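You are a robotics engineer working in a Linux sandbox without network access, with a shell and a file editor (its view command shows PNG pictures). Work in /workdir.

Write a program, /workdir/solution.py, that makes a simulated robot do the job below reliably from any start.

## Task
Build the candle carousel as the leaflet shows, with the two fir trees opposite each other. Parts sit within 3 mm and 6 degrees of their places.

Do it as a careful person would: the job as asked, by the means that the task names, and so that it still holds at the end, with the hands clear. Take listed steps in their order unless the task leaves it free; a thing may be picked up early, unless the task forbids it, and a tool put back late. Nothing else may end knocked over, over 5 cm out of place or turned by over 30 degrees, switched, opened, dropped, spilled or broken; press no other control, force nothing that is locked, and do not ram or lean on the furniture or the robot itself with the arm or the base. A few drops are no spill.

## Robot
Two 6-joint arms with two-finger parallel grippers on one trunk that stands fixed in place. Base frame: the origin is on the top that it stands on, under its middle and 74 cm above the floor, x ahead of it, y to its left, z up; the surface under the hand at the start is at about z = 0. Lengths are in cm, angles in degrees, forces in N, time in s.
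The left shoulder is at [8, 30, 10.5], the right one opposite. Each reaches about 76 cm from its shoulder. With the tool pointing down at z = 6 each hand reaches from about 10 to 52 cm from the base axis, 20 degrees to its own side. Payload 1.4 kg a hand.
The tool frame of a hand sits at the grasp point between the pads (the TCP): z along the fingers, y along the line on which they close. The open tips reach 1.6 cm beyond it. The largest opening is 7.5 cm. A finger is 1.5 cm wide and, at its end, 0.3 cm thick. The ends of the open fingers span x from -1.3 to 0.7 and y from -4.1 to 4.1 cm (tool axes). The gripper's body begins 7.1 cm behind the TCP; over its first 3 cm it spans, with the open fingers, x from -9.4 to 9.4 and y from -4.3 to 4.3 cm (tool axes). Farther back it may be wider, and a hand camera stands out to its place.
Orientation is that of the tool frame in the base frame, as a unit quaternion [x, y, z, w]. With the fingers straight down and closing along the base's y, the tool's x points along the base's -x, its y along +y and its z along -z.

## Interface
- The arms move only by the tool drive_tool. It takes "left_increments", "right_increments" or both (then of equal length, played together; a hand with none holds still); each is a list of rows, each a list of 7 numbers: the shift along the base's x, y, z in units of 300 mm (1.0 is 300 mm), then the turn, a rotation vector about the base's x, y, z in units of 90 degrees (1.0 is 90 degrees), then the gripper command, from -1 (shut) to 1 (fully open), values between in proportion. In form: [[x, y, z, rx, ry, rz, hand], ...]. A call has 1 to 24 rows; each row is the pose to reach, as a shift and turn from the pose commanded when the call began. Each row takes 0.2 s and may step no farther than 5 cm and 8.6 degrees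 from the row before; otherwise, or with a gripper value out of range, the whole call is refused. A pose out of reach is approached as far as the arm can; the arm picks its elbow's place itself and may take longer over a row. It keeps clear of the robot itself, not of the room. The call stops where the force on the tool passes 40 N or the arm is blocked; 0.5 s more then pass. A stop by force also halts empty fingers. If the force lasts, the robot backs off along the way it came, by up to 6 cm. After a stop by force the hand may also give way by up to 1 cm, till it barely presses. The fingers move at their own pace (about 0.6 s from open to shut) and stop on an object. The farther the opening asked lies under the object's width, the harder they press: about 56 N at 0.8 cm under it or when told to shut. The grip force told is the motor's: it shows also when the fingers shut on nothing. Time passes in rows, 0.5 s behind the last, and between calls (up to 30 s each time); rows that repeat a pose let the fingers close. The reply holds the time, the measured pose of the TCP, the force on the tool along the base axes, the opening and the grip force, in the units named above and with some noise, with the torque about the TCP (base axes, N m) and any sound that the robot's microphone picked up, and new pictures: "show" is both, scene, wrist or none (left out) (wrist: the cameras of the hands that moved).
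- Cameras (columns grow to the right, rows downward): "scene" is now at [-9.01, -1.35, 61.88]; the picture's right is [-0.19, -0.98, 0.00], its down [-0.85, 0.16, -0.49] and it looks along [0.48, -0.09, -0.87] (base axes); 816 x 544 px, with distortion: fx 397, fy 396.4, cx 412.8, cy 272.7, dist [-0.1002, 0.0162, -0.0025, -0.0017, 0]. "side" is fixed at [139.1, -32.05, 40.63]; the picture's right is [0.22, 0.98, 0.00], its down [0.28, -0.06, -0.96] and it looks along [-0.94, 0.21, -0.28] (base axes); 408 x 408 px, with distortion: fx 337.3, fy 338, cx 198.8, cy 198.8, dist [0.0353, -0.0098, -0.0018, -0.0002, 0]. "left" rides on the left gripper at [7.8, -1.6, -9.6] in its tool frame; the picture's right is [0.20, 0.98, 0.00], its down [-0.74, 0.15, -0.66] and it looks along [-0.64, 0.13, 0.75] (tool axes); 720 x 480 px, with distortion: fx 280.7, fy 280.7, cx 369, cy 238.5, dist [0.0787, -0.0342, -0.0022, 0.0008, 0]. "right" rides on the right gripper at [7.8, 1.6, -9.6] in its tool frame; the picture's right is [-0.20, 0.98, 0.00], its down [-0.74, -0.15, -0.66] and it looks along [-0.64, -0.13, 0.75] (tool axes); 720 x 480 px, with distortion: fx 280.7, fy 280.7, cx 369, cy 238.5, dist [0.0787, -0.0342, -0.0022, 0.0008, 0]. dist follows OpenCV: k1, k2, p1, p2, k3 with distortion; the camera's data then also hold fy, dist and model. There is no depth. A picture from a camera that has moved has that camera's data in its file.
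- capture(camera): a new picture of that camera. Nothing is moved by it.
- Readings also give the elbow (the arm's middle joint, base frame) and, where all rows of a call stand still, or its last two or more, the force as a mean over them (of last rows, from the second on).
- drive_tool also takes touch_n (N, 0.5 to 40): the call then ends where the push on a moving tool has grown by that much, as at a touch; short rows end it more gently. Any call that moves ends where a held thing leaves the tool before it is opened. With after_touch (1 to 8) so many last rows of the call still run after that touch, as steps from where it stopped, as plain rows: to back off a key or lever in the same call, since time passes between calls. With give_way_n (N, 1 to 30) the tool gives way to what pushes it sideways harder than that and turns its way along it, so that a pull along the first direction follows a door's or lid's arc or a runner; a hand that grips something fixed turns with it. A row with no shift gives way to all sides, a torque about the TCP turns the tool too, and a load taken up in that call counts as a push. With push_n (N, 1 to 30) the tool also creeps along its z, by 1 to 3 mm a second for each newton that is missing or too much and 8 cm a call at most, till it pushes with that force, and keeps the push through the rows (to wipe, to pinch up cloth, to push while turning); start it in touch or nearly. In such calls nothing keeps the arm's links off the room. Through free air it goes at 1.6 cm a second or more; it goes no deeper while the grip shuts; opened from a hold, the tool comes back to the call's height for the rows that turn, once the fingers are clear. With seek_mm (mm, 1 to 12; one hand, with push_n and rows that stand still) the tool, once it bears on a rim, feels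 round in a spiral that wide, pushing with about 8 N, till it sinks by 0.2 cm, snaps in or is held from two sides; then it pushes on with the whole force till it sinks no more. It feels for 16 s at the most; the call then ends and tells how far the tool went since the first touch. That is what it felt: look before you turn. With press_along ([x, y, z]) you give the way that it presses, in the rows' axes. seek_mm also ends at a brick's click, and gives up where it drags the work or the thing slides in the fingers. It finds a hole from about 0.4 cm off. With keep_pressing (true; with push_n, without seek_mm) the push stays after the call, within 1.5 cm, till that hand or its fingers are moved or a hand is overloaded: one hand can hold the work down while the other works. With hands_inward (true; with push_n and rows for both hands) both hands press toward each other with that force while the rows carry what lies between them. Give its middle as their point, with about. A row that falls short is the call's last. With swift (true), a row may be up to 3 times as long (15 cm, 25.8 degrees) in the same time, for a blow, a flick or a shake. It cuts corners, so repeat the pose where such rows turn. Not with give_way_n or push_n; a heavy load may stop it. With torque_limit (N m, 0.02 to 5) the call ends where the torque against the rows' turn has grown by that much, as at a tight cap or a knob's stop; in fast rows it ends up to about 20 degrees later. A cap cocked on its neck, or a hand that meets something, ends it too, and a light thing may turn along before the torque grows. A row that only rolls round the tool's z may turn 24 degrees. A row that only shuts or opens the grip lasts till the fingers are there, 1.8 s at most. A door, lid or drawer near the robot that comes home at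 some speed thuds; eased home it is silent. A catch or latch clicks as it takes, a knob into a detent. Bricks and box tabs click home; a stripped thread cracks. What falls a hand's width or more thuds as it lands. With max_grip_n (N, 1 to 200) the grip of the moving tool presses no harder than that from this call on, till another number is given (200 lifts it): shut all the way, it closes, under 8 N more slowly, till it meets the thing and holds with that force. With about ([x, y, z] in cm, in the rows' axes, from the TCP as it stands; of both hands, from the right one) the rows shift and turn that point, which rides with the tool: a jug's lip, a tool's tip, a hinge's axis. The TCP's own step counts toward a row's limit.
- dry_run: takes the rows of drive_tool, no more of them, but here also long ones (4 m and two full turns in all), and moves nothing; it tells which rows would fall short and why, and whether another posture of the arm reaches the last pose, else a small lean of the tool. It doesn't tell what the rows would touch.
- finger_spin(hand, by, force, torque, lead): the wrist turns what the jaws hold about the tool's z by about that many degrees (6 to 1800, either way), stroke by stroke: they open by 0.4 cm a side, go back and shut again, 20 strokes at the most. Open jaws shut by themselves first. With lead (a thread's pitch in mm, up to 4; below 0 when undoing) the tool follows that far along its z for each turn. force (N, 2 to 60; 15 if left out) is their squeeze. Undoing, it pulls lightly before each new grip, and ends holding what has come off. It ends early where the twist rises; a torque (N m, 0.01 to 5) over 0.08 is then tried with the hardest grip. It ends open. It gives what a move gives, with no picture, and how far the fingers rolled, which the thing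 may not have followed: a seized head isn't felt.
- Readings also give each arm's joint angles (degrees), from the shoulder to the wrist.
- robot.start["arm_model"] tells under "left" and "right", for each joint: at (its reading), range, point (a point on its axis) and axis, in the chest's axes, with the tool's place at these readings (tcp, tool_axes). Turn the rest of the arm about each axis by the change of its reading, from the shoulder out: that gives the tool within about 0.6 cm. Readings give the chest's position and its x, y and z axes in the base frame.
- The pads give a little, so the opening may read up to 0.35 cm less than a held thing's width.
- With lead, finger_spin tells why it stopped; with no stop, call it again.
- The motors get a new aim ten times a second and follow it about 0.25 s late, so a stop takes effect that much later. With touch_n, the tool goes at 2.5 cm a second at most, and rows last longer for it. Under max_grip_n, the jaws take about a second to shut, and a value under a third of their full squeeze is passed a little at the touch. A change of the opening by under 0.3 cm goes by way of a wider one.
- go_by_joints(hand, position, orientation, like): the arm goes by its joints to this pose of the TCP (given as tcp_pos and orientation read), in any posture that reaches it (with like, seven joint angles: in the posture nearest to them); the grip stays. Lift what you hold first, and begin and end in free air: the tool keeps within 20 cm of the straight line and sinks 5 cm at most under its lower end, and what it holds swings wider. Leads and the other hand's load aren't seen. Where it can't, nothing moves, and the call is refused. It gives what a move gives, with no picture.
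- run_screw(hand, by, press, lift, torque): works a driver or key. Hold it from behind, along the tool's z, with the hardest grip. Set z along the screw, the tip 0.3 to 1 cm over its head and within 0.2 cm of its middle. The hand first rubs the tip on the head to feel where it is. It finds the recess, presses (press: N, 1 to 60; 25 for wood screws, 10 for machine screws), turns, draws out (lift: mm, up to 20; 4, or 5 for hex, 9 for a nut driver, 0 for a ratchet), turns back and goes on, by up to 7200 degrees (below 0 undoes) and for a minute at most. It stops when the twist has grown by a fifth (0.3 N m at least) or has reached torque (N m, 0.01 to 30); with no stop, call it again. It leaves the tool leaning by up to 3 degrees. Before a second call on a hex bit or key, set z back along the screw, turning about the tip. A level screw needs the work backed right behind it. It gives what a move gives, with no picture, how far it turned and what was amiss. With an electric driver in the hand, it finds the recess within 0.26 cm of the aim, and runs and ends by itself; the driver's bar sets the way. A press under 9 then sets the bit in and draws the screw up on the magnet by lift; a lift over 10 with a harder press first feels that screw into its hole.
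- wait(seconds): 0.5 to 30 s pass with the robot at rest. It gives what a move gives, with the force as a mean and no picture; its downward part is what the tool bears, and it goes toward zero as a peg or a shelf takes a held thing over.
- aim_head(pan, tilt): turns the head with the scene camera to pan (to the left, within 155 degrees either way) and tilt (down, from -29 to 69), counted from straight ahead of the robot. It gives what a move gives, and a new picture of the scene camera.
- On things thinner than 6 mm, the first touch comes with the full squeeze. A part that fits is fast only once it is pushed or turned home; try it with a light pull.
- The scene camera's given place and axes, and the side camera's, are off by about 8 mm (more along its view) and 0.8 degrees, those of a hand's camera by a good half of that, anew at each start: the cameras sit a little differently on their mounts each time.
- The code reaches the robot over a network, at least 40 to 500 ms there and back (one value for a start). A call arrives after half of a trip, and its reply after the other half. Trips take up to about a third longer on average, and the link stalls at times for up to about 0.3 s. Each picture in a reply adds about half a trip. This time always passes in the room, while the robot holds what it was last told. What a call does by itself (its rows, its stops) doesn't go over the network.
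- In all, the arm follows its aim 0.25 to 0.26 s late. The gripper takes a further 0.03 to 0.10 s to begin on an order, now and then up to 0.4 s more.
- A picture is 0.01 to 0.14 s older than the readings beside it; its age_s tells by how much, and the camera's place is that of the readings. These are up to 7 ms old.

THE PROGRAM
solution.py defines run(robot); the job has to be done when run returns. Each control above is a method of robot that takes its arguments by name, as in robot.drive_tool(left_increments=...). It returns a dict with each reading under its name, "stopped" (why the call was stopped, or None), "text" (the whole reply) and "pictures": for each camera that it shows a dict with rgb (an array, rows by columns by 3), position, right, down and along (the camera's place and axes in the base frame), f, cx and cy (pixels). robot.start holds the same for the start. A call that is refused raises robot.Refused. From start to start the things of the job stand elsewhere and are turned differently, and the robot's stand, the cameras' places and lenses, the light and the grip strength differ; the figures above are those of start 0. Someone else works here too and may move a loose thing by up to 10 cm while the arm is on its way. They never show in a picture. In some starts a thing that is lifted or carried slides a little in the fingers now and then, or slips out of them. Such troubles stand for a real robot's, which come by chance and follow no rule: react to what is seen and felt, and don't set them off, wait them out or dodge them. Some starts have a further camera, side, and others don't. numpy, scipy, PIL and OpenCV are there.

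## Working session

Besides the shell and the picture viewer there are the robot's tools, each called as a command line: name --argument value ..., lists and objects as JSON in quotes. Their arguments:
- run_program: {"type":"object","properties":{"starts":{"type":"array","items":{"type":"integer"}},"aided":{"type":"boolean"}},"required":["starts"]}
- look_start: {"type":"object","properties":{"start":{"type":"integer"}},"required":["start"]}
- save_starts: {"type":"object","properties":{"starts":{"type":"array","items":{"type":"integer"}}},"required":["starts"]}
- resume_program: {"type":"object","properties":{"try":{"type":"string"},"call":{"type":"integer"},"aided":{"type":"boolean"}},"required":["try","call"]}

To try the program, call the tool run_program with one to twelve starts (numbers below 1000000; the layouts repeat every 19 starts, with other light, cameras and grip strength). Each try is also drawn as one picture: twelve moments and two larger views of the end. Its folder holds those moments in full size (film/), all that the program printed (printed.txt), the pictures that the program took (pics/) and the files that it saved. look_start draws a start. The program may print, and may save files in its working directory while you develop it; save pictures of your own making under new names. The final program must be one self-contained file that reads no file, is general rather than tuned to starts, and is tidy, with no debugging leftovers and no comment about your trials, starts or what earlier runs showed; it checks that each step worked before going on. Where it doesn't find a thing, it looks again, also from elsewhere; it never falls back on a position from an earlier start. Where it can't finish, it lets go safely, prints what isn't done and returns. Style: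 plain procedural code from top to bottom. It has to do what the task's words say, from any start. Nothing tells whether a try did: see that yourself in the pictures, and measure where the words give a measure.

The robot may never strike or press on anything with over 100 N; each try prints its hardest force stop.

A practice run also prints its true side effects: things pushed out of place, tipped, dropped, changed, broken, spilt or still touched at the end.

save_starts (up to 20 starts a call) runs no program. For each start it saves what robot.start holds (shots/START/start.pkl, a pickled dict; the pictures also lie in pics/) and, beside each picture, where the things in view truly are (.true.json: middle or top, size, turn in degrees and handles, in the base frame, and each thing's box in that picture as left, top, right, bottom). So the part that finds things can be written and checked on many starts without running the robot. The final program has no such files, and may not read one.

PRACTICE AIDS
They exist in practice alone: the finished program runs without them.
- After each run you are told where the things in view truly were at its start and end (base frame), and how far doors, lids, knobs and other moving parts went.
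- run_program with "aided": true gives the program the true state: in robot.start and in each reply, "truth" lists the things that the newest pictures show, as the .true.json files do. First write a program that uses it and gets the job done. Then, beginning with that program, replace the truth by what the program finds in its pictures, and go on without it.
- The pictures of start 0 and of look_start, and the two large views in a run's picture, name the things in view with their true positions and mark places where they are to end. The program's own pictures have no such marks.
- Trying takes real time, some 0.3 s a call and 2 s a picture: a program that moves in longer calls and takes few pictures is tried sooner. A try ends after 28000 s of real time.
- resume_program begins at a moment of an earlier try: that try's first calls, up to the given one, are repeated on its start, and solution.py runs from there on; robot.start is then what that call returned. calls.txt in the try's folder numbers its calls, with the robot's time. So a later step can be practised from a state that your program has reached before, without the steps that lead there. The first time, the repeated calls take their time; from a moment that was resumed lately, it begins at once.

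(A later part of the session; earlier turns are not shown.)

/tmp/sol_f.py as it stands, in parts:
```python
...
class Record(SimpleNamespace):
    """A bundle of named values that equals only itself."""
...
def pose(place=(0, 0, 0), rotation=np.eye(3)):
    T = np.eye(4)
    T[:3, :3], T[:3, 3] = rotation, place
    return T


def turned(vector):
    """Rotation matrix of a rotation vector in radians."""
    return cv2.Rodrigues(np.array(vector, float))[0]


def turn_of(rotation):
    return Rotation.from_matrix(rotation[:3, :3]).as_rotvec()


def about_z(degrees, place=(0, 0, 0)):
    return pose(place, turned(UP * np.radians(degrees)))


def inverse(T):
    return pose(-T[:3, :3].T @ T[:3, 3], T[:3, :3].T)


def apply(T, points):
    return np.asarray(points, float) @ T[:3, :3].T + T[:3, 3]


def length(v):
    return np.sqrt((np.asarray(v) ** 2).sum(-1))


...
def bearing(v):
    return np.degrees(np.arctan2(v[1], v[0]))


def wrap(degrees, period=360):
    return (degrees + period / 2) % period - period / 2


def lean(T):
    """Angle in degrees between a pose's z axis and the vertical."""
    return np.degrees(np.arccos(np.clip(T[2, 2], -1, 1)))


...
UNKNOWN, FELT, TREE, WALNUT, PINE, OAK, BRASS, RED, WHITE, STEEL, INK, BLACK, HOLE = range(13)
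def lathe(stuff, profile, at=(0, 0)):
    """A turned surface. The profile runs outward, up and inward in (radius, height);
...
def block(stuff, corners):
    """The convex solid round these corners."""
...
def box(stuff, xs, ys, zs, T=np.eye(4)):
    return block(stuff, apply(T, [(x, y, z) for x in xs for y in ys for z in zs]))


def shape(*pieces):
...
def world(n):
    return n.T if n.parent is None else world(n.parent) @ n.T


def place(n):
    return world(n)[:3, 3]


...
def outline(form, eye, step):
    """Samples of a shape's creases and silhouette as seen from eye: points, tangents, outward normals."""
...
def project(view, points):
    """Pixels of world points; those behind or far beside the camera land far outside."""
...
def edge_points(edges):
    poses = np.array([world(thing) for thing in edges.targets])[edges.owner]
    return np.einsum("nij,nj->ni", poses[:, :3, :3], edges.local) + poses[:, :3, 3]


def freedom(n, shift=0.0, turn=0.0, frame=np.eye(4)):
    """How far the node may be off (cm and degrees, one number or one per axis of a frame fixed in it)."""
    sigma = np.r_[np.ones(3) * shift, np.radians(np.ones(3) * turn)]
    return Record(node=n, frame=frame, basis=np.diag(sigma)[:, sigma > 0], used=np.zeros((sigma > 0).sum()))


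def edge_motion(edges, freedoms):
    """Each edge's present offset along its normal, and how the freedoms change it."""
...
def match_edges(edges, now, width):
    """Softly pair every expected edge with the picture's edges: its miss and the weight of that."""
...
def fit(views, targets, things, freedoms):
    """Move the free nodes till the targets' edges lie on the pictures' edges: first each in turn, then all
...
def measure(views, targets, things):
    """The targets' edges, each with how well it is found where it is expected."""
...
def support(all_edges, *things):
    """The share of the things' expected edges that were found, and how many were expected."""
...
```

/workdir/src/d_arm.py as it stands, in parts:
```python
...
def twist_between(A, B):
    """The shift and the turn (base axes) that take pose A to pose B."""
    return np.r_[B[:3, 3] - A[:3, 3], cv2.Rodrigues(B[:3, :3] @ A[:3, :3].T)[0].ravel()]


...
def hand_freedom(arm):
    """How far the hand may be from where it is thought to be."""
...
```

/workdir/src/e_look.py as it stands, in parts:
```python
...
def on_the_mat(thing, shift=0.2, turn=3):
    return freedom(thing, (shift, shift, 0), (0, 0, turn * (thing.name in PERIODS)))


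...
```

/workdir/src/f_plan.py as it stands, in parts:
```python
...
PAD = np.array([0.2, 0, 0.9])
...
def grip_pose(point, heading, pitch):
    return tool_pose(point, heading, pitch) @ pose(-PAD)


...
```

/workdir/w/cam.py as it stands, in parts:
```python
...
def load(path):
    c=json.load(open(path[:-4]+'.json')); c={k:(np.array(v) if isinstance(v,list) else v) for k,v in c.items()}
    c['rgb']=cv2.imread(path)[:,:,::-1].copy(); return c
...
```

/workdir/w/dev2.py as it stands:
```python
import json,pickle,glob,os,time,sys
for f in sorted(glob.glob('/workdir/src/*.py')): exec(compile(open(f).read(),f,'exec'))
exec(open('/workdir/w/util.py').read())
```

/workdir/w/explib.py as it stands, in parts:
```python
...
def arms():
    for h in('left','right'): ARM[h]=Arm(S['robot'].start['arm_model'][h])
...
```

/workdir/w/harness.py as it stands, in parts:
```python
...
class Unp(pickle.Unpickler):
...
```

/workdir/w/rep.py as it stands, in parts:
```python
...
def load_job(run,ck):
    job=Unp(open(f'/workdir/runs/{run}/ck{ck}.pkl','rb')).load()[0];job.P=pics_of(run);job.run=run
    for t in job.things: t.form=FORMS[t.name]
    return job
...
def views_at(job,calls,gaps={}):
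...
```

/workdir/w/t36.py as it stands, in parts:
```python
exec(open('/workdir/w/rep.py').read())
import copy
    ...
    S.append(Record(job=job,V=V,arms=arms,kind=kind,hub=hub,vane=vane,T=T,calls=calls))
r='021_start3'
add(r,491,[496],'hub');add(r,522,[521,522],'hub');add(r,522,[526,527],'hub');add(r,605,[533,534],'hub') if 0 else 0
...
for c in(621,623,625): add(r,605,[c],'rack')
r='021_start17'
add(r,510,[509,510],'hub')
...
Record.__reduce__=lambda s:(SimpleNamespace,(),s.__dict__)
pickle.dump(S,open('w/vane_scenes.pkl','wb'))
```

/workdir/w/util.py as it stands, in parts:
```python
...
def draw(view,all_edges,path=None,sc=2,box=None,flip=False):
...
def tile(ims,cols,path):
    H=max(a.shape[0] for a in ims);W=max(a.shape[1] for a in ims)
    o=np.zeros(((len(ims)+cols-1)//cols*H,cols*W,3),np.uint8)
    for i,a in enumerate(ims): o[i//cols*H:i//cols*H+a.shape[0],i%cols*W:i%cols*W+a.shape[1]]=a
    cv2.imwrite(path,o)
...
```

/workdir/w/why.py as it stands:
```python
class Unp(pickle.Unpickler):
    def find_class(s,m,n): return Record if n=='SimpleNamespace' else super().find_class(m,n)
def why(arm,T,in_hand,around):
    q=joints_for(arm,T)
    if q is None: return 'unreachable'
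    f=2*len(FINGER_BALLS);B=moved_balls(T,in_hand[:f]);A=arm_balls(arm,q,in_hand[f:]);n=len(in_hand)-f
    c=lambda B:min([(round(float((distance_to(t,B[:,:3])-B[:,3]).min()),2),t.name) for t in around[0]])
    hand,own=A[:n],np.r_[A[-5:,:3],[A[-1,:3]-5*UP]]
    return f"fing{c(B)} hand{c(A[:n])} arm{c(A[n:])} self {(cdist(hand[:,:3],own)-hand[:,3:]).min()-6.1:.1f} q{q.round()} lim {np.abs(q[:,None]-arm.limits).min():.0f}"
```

```bash
cd /workdir; export OMP_NUM_THREADS=1; cat > w/t37.py <<'E'
exec(open('/workdir/w/rep.py').read())
from scipy.spatial import cKDTree
S=Unp(open('w/vane_scenes.pkl','rb')).load()
for s in S:
    for v in s.V: v.rgb=v.rgb.astype(np.float32)
P=dict(sx0=-.47,sx1=3.69,sw=.58,sz0=.94,sz1=2.07,pw=.26,pl=.26,x1=3.18,y1=.92,x2=7.89,y2=2.3,x3=9.12,y3=1.7,x4=9.65,tilt=2.88,bz=1.55,by=0,th=.1,R=3.1,top=2.54,kr=.79,kz=4.31,kt=4.9,hr=2.25,hw=.31,hl=.31)
def forms(p):
    p=Record(**p);B=[(p.x1,p.y1),(p.x2,p.y2),(p.x3,p.y3),(p.x4,0),(p.x3,-p.y3),(p.x2,-p.y2),(p.x1,-p.y1)]
    return dict(vane=shape(box(PINE,(p.sx0,p.sx1),(-p.sw,p.sw),(p.sz0,p.sz1)),box(PINE,(-p.pl,p.pl),(-p.pw,p.pw),(0,p.sz0)),block(PINE,apply(pose((0,p.by,p.bz),turned([np.radians(10*p.tilt),0,0])),[(x,y,z) for x,y in B for z in(-p.th,p.th)]))),
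      hub=shape(lathe(WALNUT,[(0,0),(p.R,0),(p.R,p.top),(p.kr,p.top),(p.kr,p.kz),(.37,p.kt),(0,p.kt)]),*[box(HOLE,(p.hr-p.hl,p.hr+p.hl),(-p.hw,p.hw),(2,p.top+.005),about_z(a)) for a in range(0,360,60)]))
keys=[k for k in P if k not in('R',)];P0=dict(P)
def frees(s):
    f=[hand_freedom(a) for a in s.arms]
    if s.kind!='rack': f+=[freedom(s.hub,.1,(1,1,2))] if s.hub.parent else [on_the_mat(s.hub,.1)]
    if s.vane: f+=[freedom(s.vane,.2,2)]
    return f
for it in range(10):
    F0=forms(P);FK=[forms({**P,k:P[k]+1e-3}) for k in keys];H=np.eye(len(keys))/.25**2;g=-np.array([P[k]-P0[k] for k in keys])/.25**2;sup=[]
    for s in S:
        for t in s.job.things: t.form=F0.get(t.name,t.form)
        E=fit(s.V,s.T,s.job.things,frees(s));fr=frees(s);A=[];W=[];M=[]
        if s.vane: sup.append(support(E,s.vane)[0])
        for e in E:
            now,mot=edge_motion(e,fr);miss,w=match_edges(e,now,1.3 if it<5 else .9);D=np.zeros((len(now),len(keys)));pts=edge_points(e);px=project(e.view,pts)
            for i,t in enumerate(e.targets):
                m=e.owner==i
                if t.name not in F0 or not m.any(): continue
                T=world(t);eye=apply(inverse(T),place(e.view.camera));step=4*(length(eye-np.clip(eye,t.form.low,t.form.high))+3)/e.view.focal[0]
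                for j,f in enumerate(FK):
                    o=outline(f[t.name],eye,step)[0];o0=outline(F0[t.name],eye,step)[0];idx=cKDTree(o0).query(e.local[m])[1]
                    d,k=cKDTree(o).query(o0[idx]);dl=(o[k]-o0[idx])*(d<4e-3)[:,None]
                    D[m,j]=((project(e.view,pts[m]+dl@T[:3,:3].T)-px[m])*e.normal[m]).sum(1)/1e-3
            A.append(np.c_[mot,D]);W.append(w);M.append(miss)
        A,W,M=np.vstack(A),np.concatenate(W),np.concatenate(M);n=A.shape[1]-len(keys);HH=A.T*W@A;gg=A.T@(W*M);I=np.linalg.inv(HH[:n,:n]+np.eye(n))
        H+=HH[n:,n:]-HH[n:,:n]@I@HH[:n,n:];g+=gg[n:]-HH[n:,:n]@I@gg[:n]
    d=np.linalg.solve(H,g)*1.5
    for k,x in zip(keys,d): P[k]+=x
    if it%3==0: print(it,round(np.mean(sup),3),' '.join(f'{k}={v:.3f}' for k,v in P.items()),flush=True)
print('sd',' '.join(f'{k}={2*v:.3f}' for k,v in zip(keys,np.sqrt(np.diag(np.linalg.inv(H))))))
for s in S:
    if s.kind=='held': print(s.calls,(inverse(s.vane.T)@pose(PAD))[:3,3],np.degrees(turn_of(s.vane.T@grip_pose((1,0,1.95),180,52))))
    if s.kind in('held','seated'): M=inverse(world(s.hub))@world(s.vane);print('   ',s.kind,length(M[:2,3]).round(2),M[2,3].round(2),wrap(bearing(M[:,3]),60).round(1),wrap(bearing(M[:,0]),60).round(1),lean(M).round(1))
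pickle.dump(P,open('w/vaneP.pkl','wb'))
ims=[]
for i,k in((5,1),(5,0),(7,1),(7,0),(17,1),(17,0)):
    s=S[i];E=measure(s.V,s.T,s.job.things);c=np.rint(project(s.V[k],apply(world(s.vane),[2,0,1]))).astype(int);ims.append(draw(s.V[k],E,None,sc=4,box=(c[0]-80,c[1]-55,c[0]+80,c[1]+55),flip=True))
tile([ims[k] for k in(0,2,4,1,3,5)],3,'w/a.png')
E
time python3 w/t37.py
```

```text
0 0.599 sx0=-0.494 sx1=3.707 sw=0.571 sz0=0.935 sz1=2.042 pw=0.178 pl=0.287 x1=3.224 y1=0.891 x2=7.873 y2=2.310 x3=9.102 y3=1.693 x4=9.710 tilt=2.886 bz=1.480 by=-0.047 th=0.080 R=3.100 top=2.542 kr=0.792 kz=4.326 kt=4.897 hr=2.267 hw=0.298 hl=0.299
3 0.614 sx0=-0.499 sx1=3.713 sw=0.569 sz0=0.937 sz1=2.044 pw=0.193 pl=0.285 x1=3.185 y1=0.885 x2=7.872 y2=2.308 x3=9.084 y3=1.710 x4=9.695 tilt=2.952 bz=1.466 by=-0.027 th=0.082 R=3.100 top=2.542 kr=0.790 kz=4.328 kt=4.899 hr=2.264 hw=0.300 hl=0.303
6 0.615 sx0=-0.484 sx1=3.725 sw=0.569 sz0=0.930 sz1=2.051 pw=0.151 pl=0.295 x1=3.181 y1=0.884 x2=7.875 y2=2.304 x3=9.088 y3=1.705 x4=9.697 tilt=2.961 bz=1.468 by=-0.024 th=0.082 R=3.100 top=2.542 kr=0.789 kz=4.335 kt=4.899 hr=2.261 hw=0.307 hl=0.304
9 0.614 sx0=-0.489 sx1=3.723 sw=0.570 sz0=0.931 sz1=2.050 pw=0.149 pl=0.293 x1=3.180 y1=0.885 x2=7.873 y2=2.305 x3=9.086 y3=1.704 x4=9.695 tilt=2.958 bz=1.467 by=-0.025 th=0.082 R=3.100 top=2.541 kr=0.789 kz=4.330 kt=4.897 hr=2.262 hw=0.306 hl=0.305
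sd sx0=0.015 sx1=0.021 sw=0.005 sz0=0.014 sz1=0.007 pw=0.180 pl=0.028 x1=0.029 y1=0.011 x2=0.014 y2=0.006 x3=0.012 y3=0.009 x4=0.011 tilt=0.015 bz=0.006 by=0.008 th=0.002 top=0.008 kr=0.010 kz=0.031 kt=0.017 hr=0.016 hw=0.016 hl=0.015
[550, 551] [0.56 0.07 1.87] [ 0.26 -0.27 -0.34]
    held 1.89 3.9 3.8 3.7 1.6
[556, 557] [0.55 0.06 1.85] [ 0.29 -0.36 -0.26]
    held 1.67 2.83 6.9 5.9 1.2
[573, 574] [0.55 0.06 1.85] [ 0.24 -0.42 -0.27]
    held 2.02 2.82 1.2 -1.7 1.0
[593, 594] [0.55 0.05 1.84] [ 0.24 -0.45 -0.22]
    held 2.06 2.81 1.3 -2.1 1.5
    seated 2.16 1.64 -0.3 -0.3 2.6
[526, 527] [1.09 0.03 1.95] [ 0.12 -0.74 -0.24]
    held 2.19 4.25 -3.4 -0.5 0.4
[531, 532] [1.08 0.01 1.93] [ 0.34 -0.9  -0.09]
    held 2.17 2.67 6.6 -0.2 1.3
[536, 537] [ 1.08 -0.01  1.93] [ 0.45 -0.99 -0.03]
    held 2.2 2.98 -0.6 -0.4 1.2
    seated 2.18 1.67 -1.0 0.0 3.9
real	2m7.417s
user	2m3.771s
sys	0m3.357s
```

View /workdir/w/a.png

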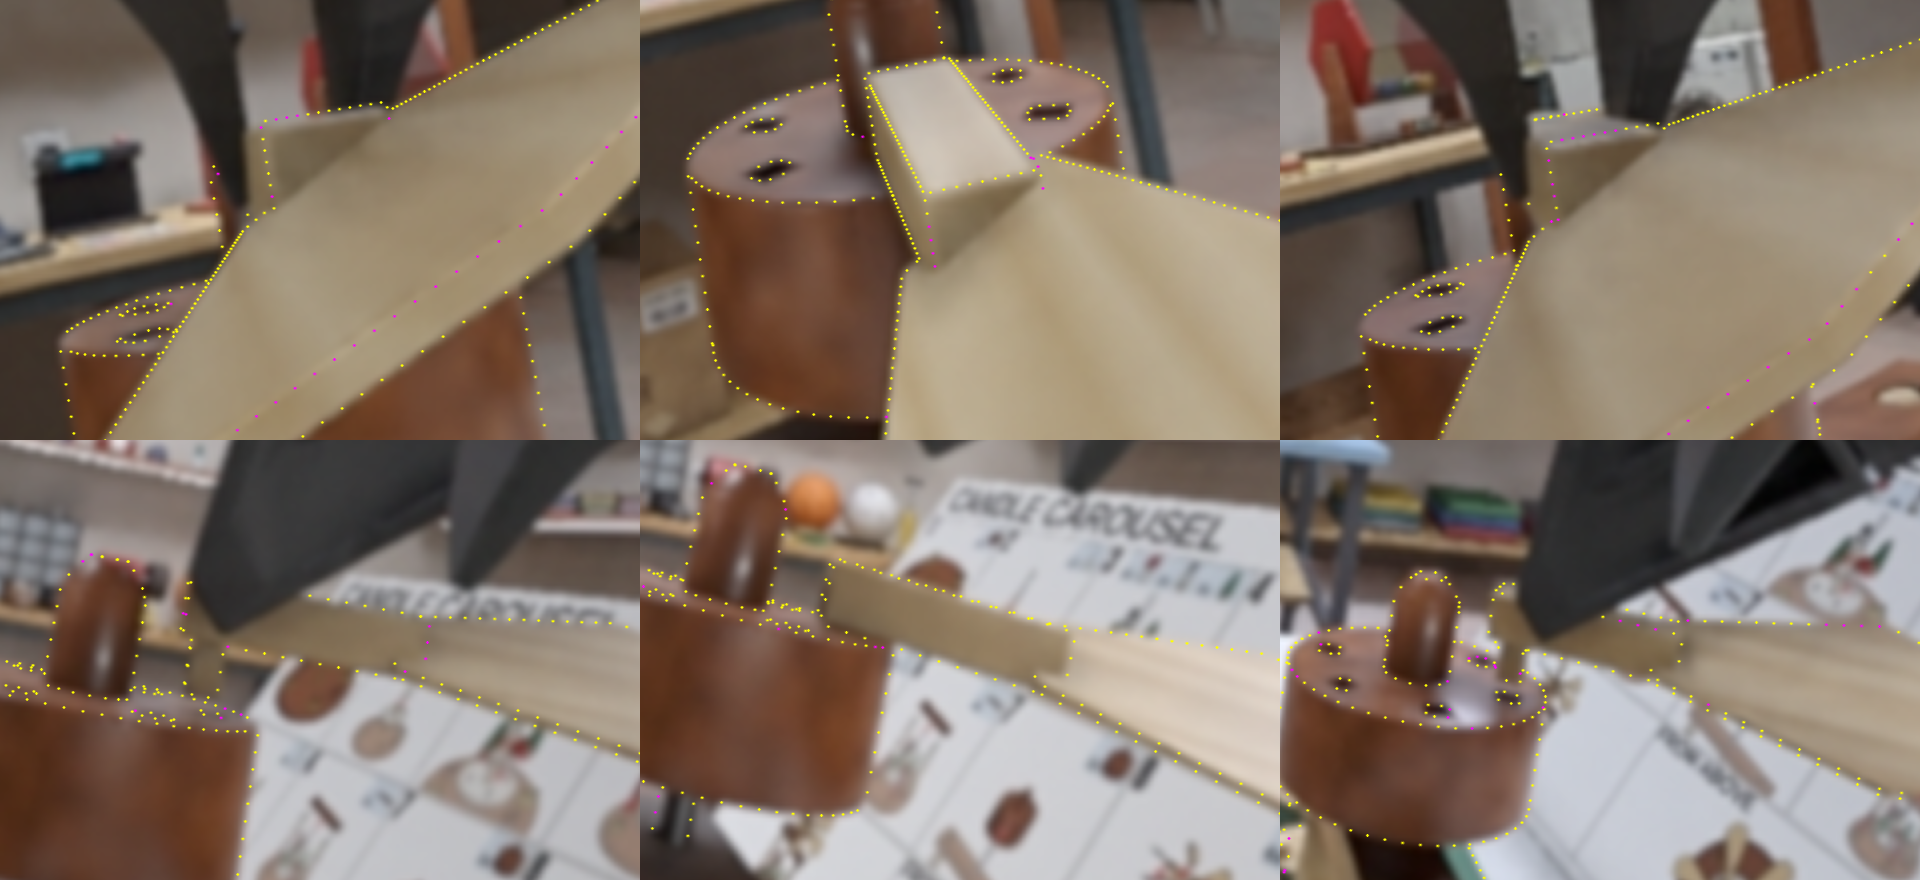

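```bash
cd /workdir; export OMP_NUM_THREADS=1; cat > w/t38.py <<'E'
exec(open('/workdir/w/rep.py').read())
for run,ck,pairs in(('021_start3',775,[(796,801),(543,546),(630,633)]),('021_start17',547,[(517,520),(571,574)])):
    job=load_job(run,ck);R=job.arms[1]
    for a,b in pairs:
        views_at(job,[a]);A=R.hand.T.copy();views_at(job,[b]);print(run,a,b,(twist_between(A,R.hand.T)*np.repeat([1,57.3],3)),R.q.round())
E
python3 w/t38.py; w/lg 021_start3 790 802 1 | cut -c1-130; sed -n '372,406p' runs/021_start3/calls.txt | awk '{printf "%s %s %s; ",$1,$2,substr($4,1,3)}'
```

```text
021_start3 796 801 [-0.62  0.38  0.3  -0.79  0.21  1.95] [ -9.  40.  82.  11.  66. -18.]
021_start3 543 546 [ 0.11 -0.05  1.89 -0.42 -0.12  0.41] [ -2.  26. 100.  14.  52. -33.]
021_start3 630 633 [ 0.22 -0.13  1.77 -0.62 -0.27  0.16] [ -9.  37.  82.  26.  48. -41.]
021_start17 517 520 [-0.01 -0.19  1.94  0.02  0.01 -0.18] [ -1.  25. 101.  13.  57. -33.]
021_start17 571 574 [ 0.08 -0.04  1.85 -0.04  0.14 -0.26] [ -7.  38.  81.  25.  52. -39.]
[791] check [((.59) 232 'base') ((.68) 44 'vane')]
[792] look look_at right found 244 of 465 moved [.05 -.11 .09 .51 -.03 .05] rest [.05 -.11 .08 .5 -.02 .05]
[792] look_at vane[.08 -.1 0.]2.0 s0.52/98
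[794] look look_at right found 355 of 638 moved [-.06 .04 .09 .04 -.01 -.23] rest [-.03 -.05 .15 .44 -.02 -.19]
[794] look_at vane[-.15 -.08 0.].1 s0.51/236
[796] look take right found 318 of 576 moved [-.11 .06 .03 -.26 .17 -.32] rest [-.14 .02 .16 .15 .15 -.49]
[796] take vane[-.08 .11 0.].3 s0.54/274
[799] shut right 1.08 39.1
[801] look look_at_load right found 311 of 554 moved [.22 .01 -.15 -.07 .07 .06] rest [.08 .02 .02 .08 .22 -.42]
[801] look_at_load vane[.09 .11 -.3]2.5 s0.50/180
[802] STOPPED drive_tool stopped in row 19 (right hand): the force on the tool passed its limit at 40 N (the readings are from aft
[802] TROUBLE the right arm was stopped: stopped in row 19 (right hand): the force on the tool passed its limit at 40 N (the readi
372 611.2 cap; 373 611.3 cap; 374 623.7 dri; 375 628.5 dri; 376 628.5 cap; 377 628.7 cap; 378 633.8 dri; 379 633.8 cap; 380 635.8 dri; 381 635.8 cap; 382 638.4 dri; 383 639.8 dri; 384 639.8 cap; 385 645.6 dri; 386 651.4 dri; 387 651.5 cap; 388 651.7 cap; 389 651.8 cap; 390 654.1 dri; 391 654.9 dri; 392 655.7 dri; 393 655.8 cap; 394 655.9 cap; 395 658.3 dri; 396 660.5 dri; 397 661.6 dri; 398 662.8 dri; 399 662.9 cap; 400 663.0 cap; 401 664.7 dri; 402 666.1 dri; 403 667.7 dri; 404 667.8 cap; 405 667.8 cap; 406 675.1 dri; 
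```

```bash
cd /workdir; ls; wc -l src/*.py
```

```text
mk
pics
runs
shots
solution.py
src
start0
w
  227 src/a_geom.py
  122 src/b_parts.py
  358 src/c_vision.py
  360 src/d_arm.py
  263 src/e_look.py
  177 src/f_plan.py
  224 src/g_work.py
  110 src/h_main.py
 1841 total
```

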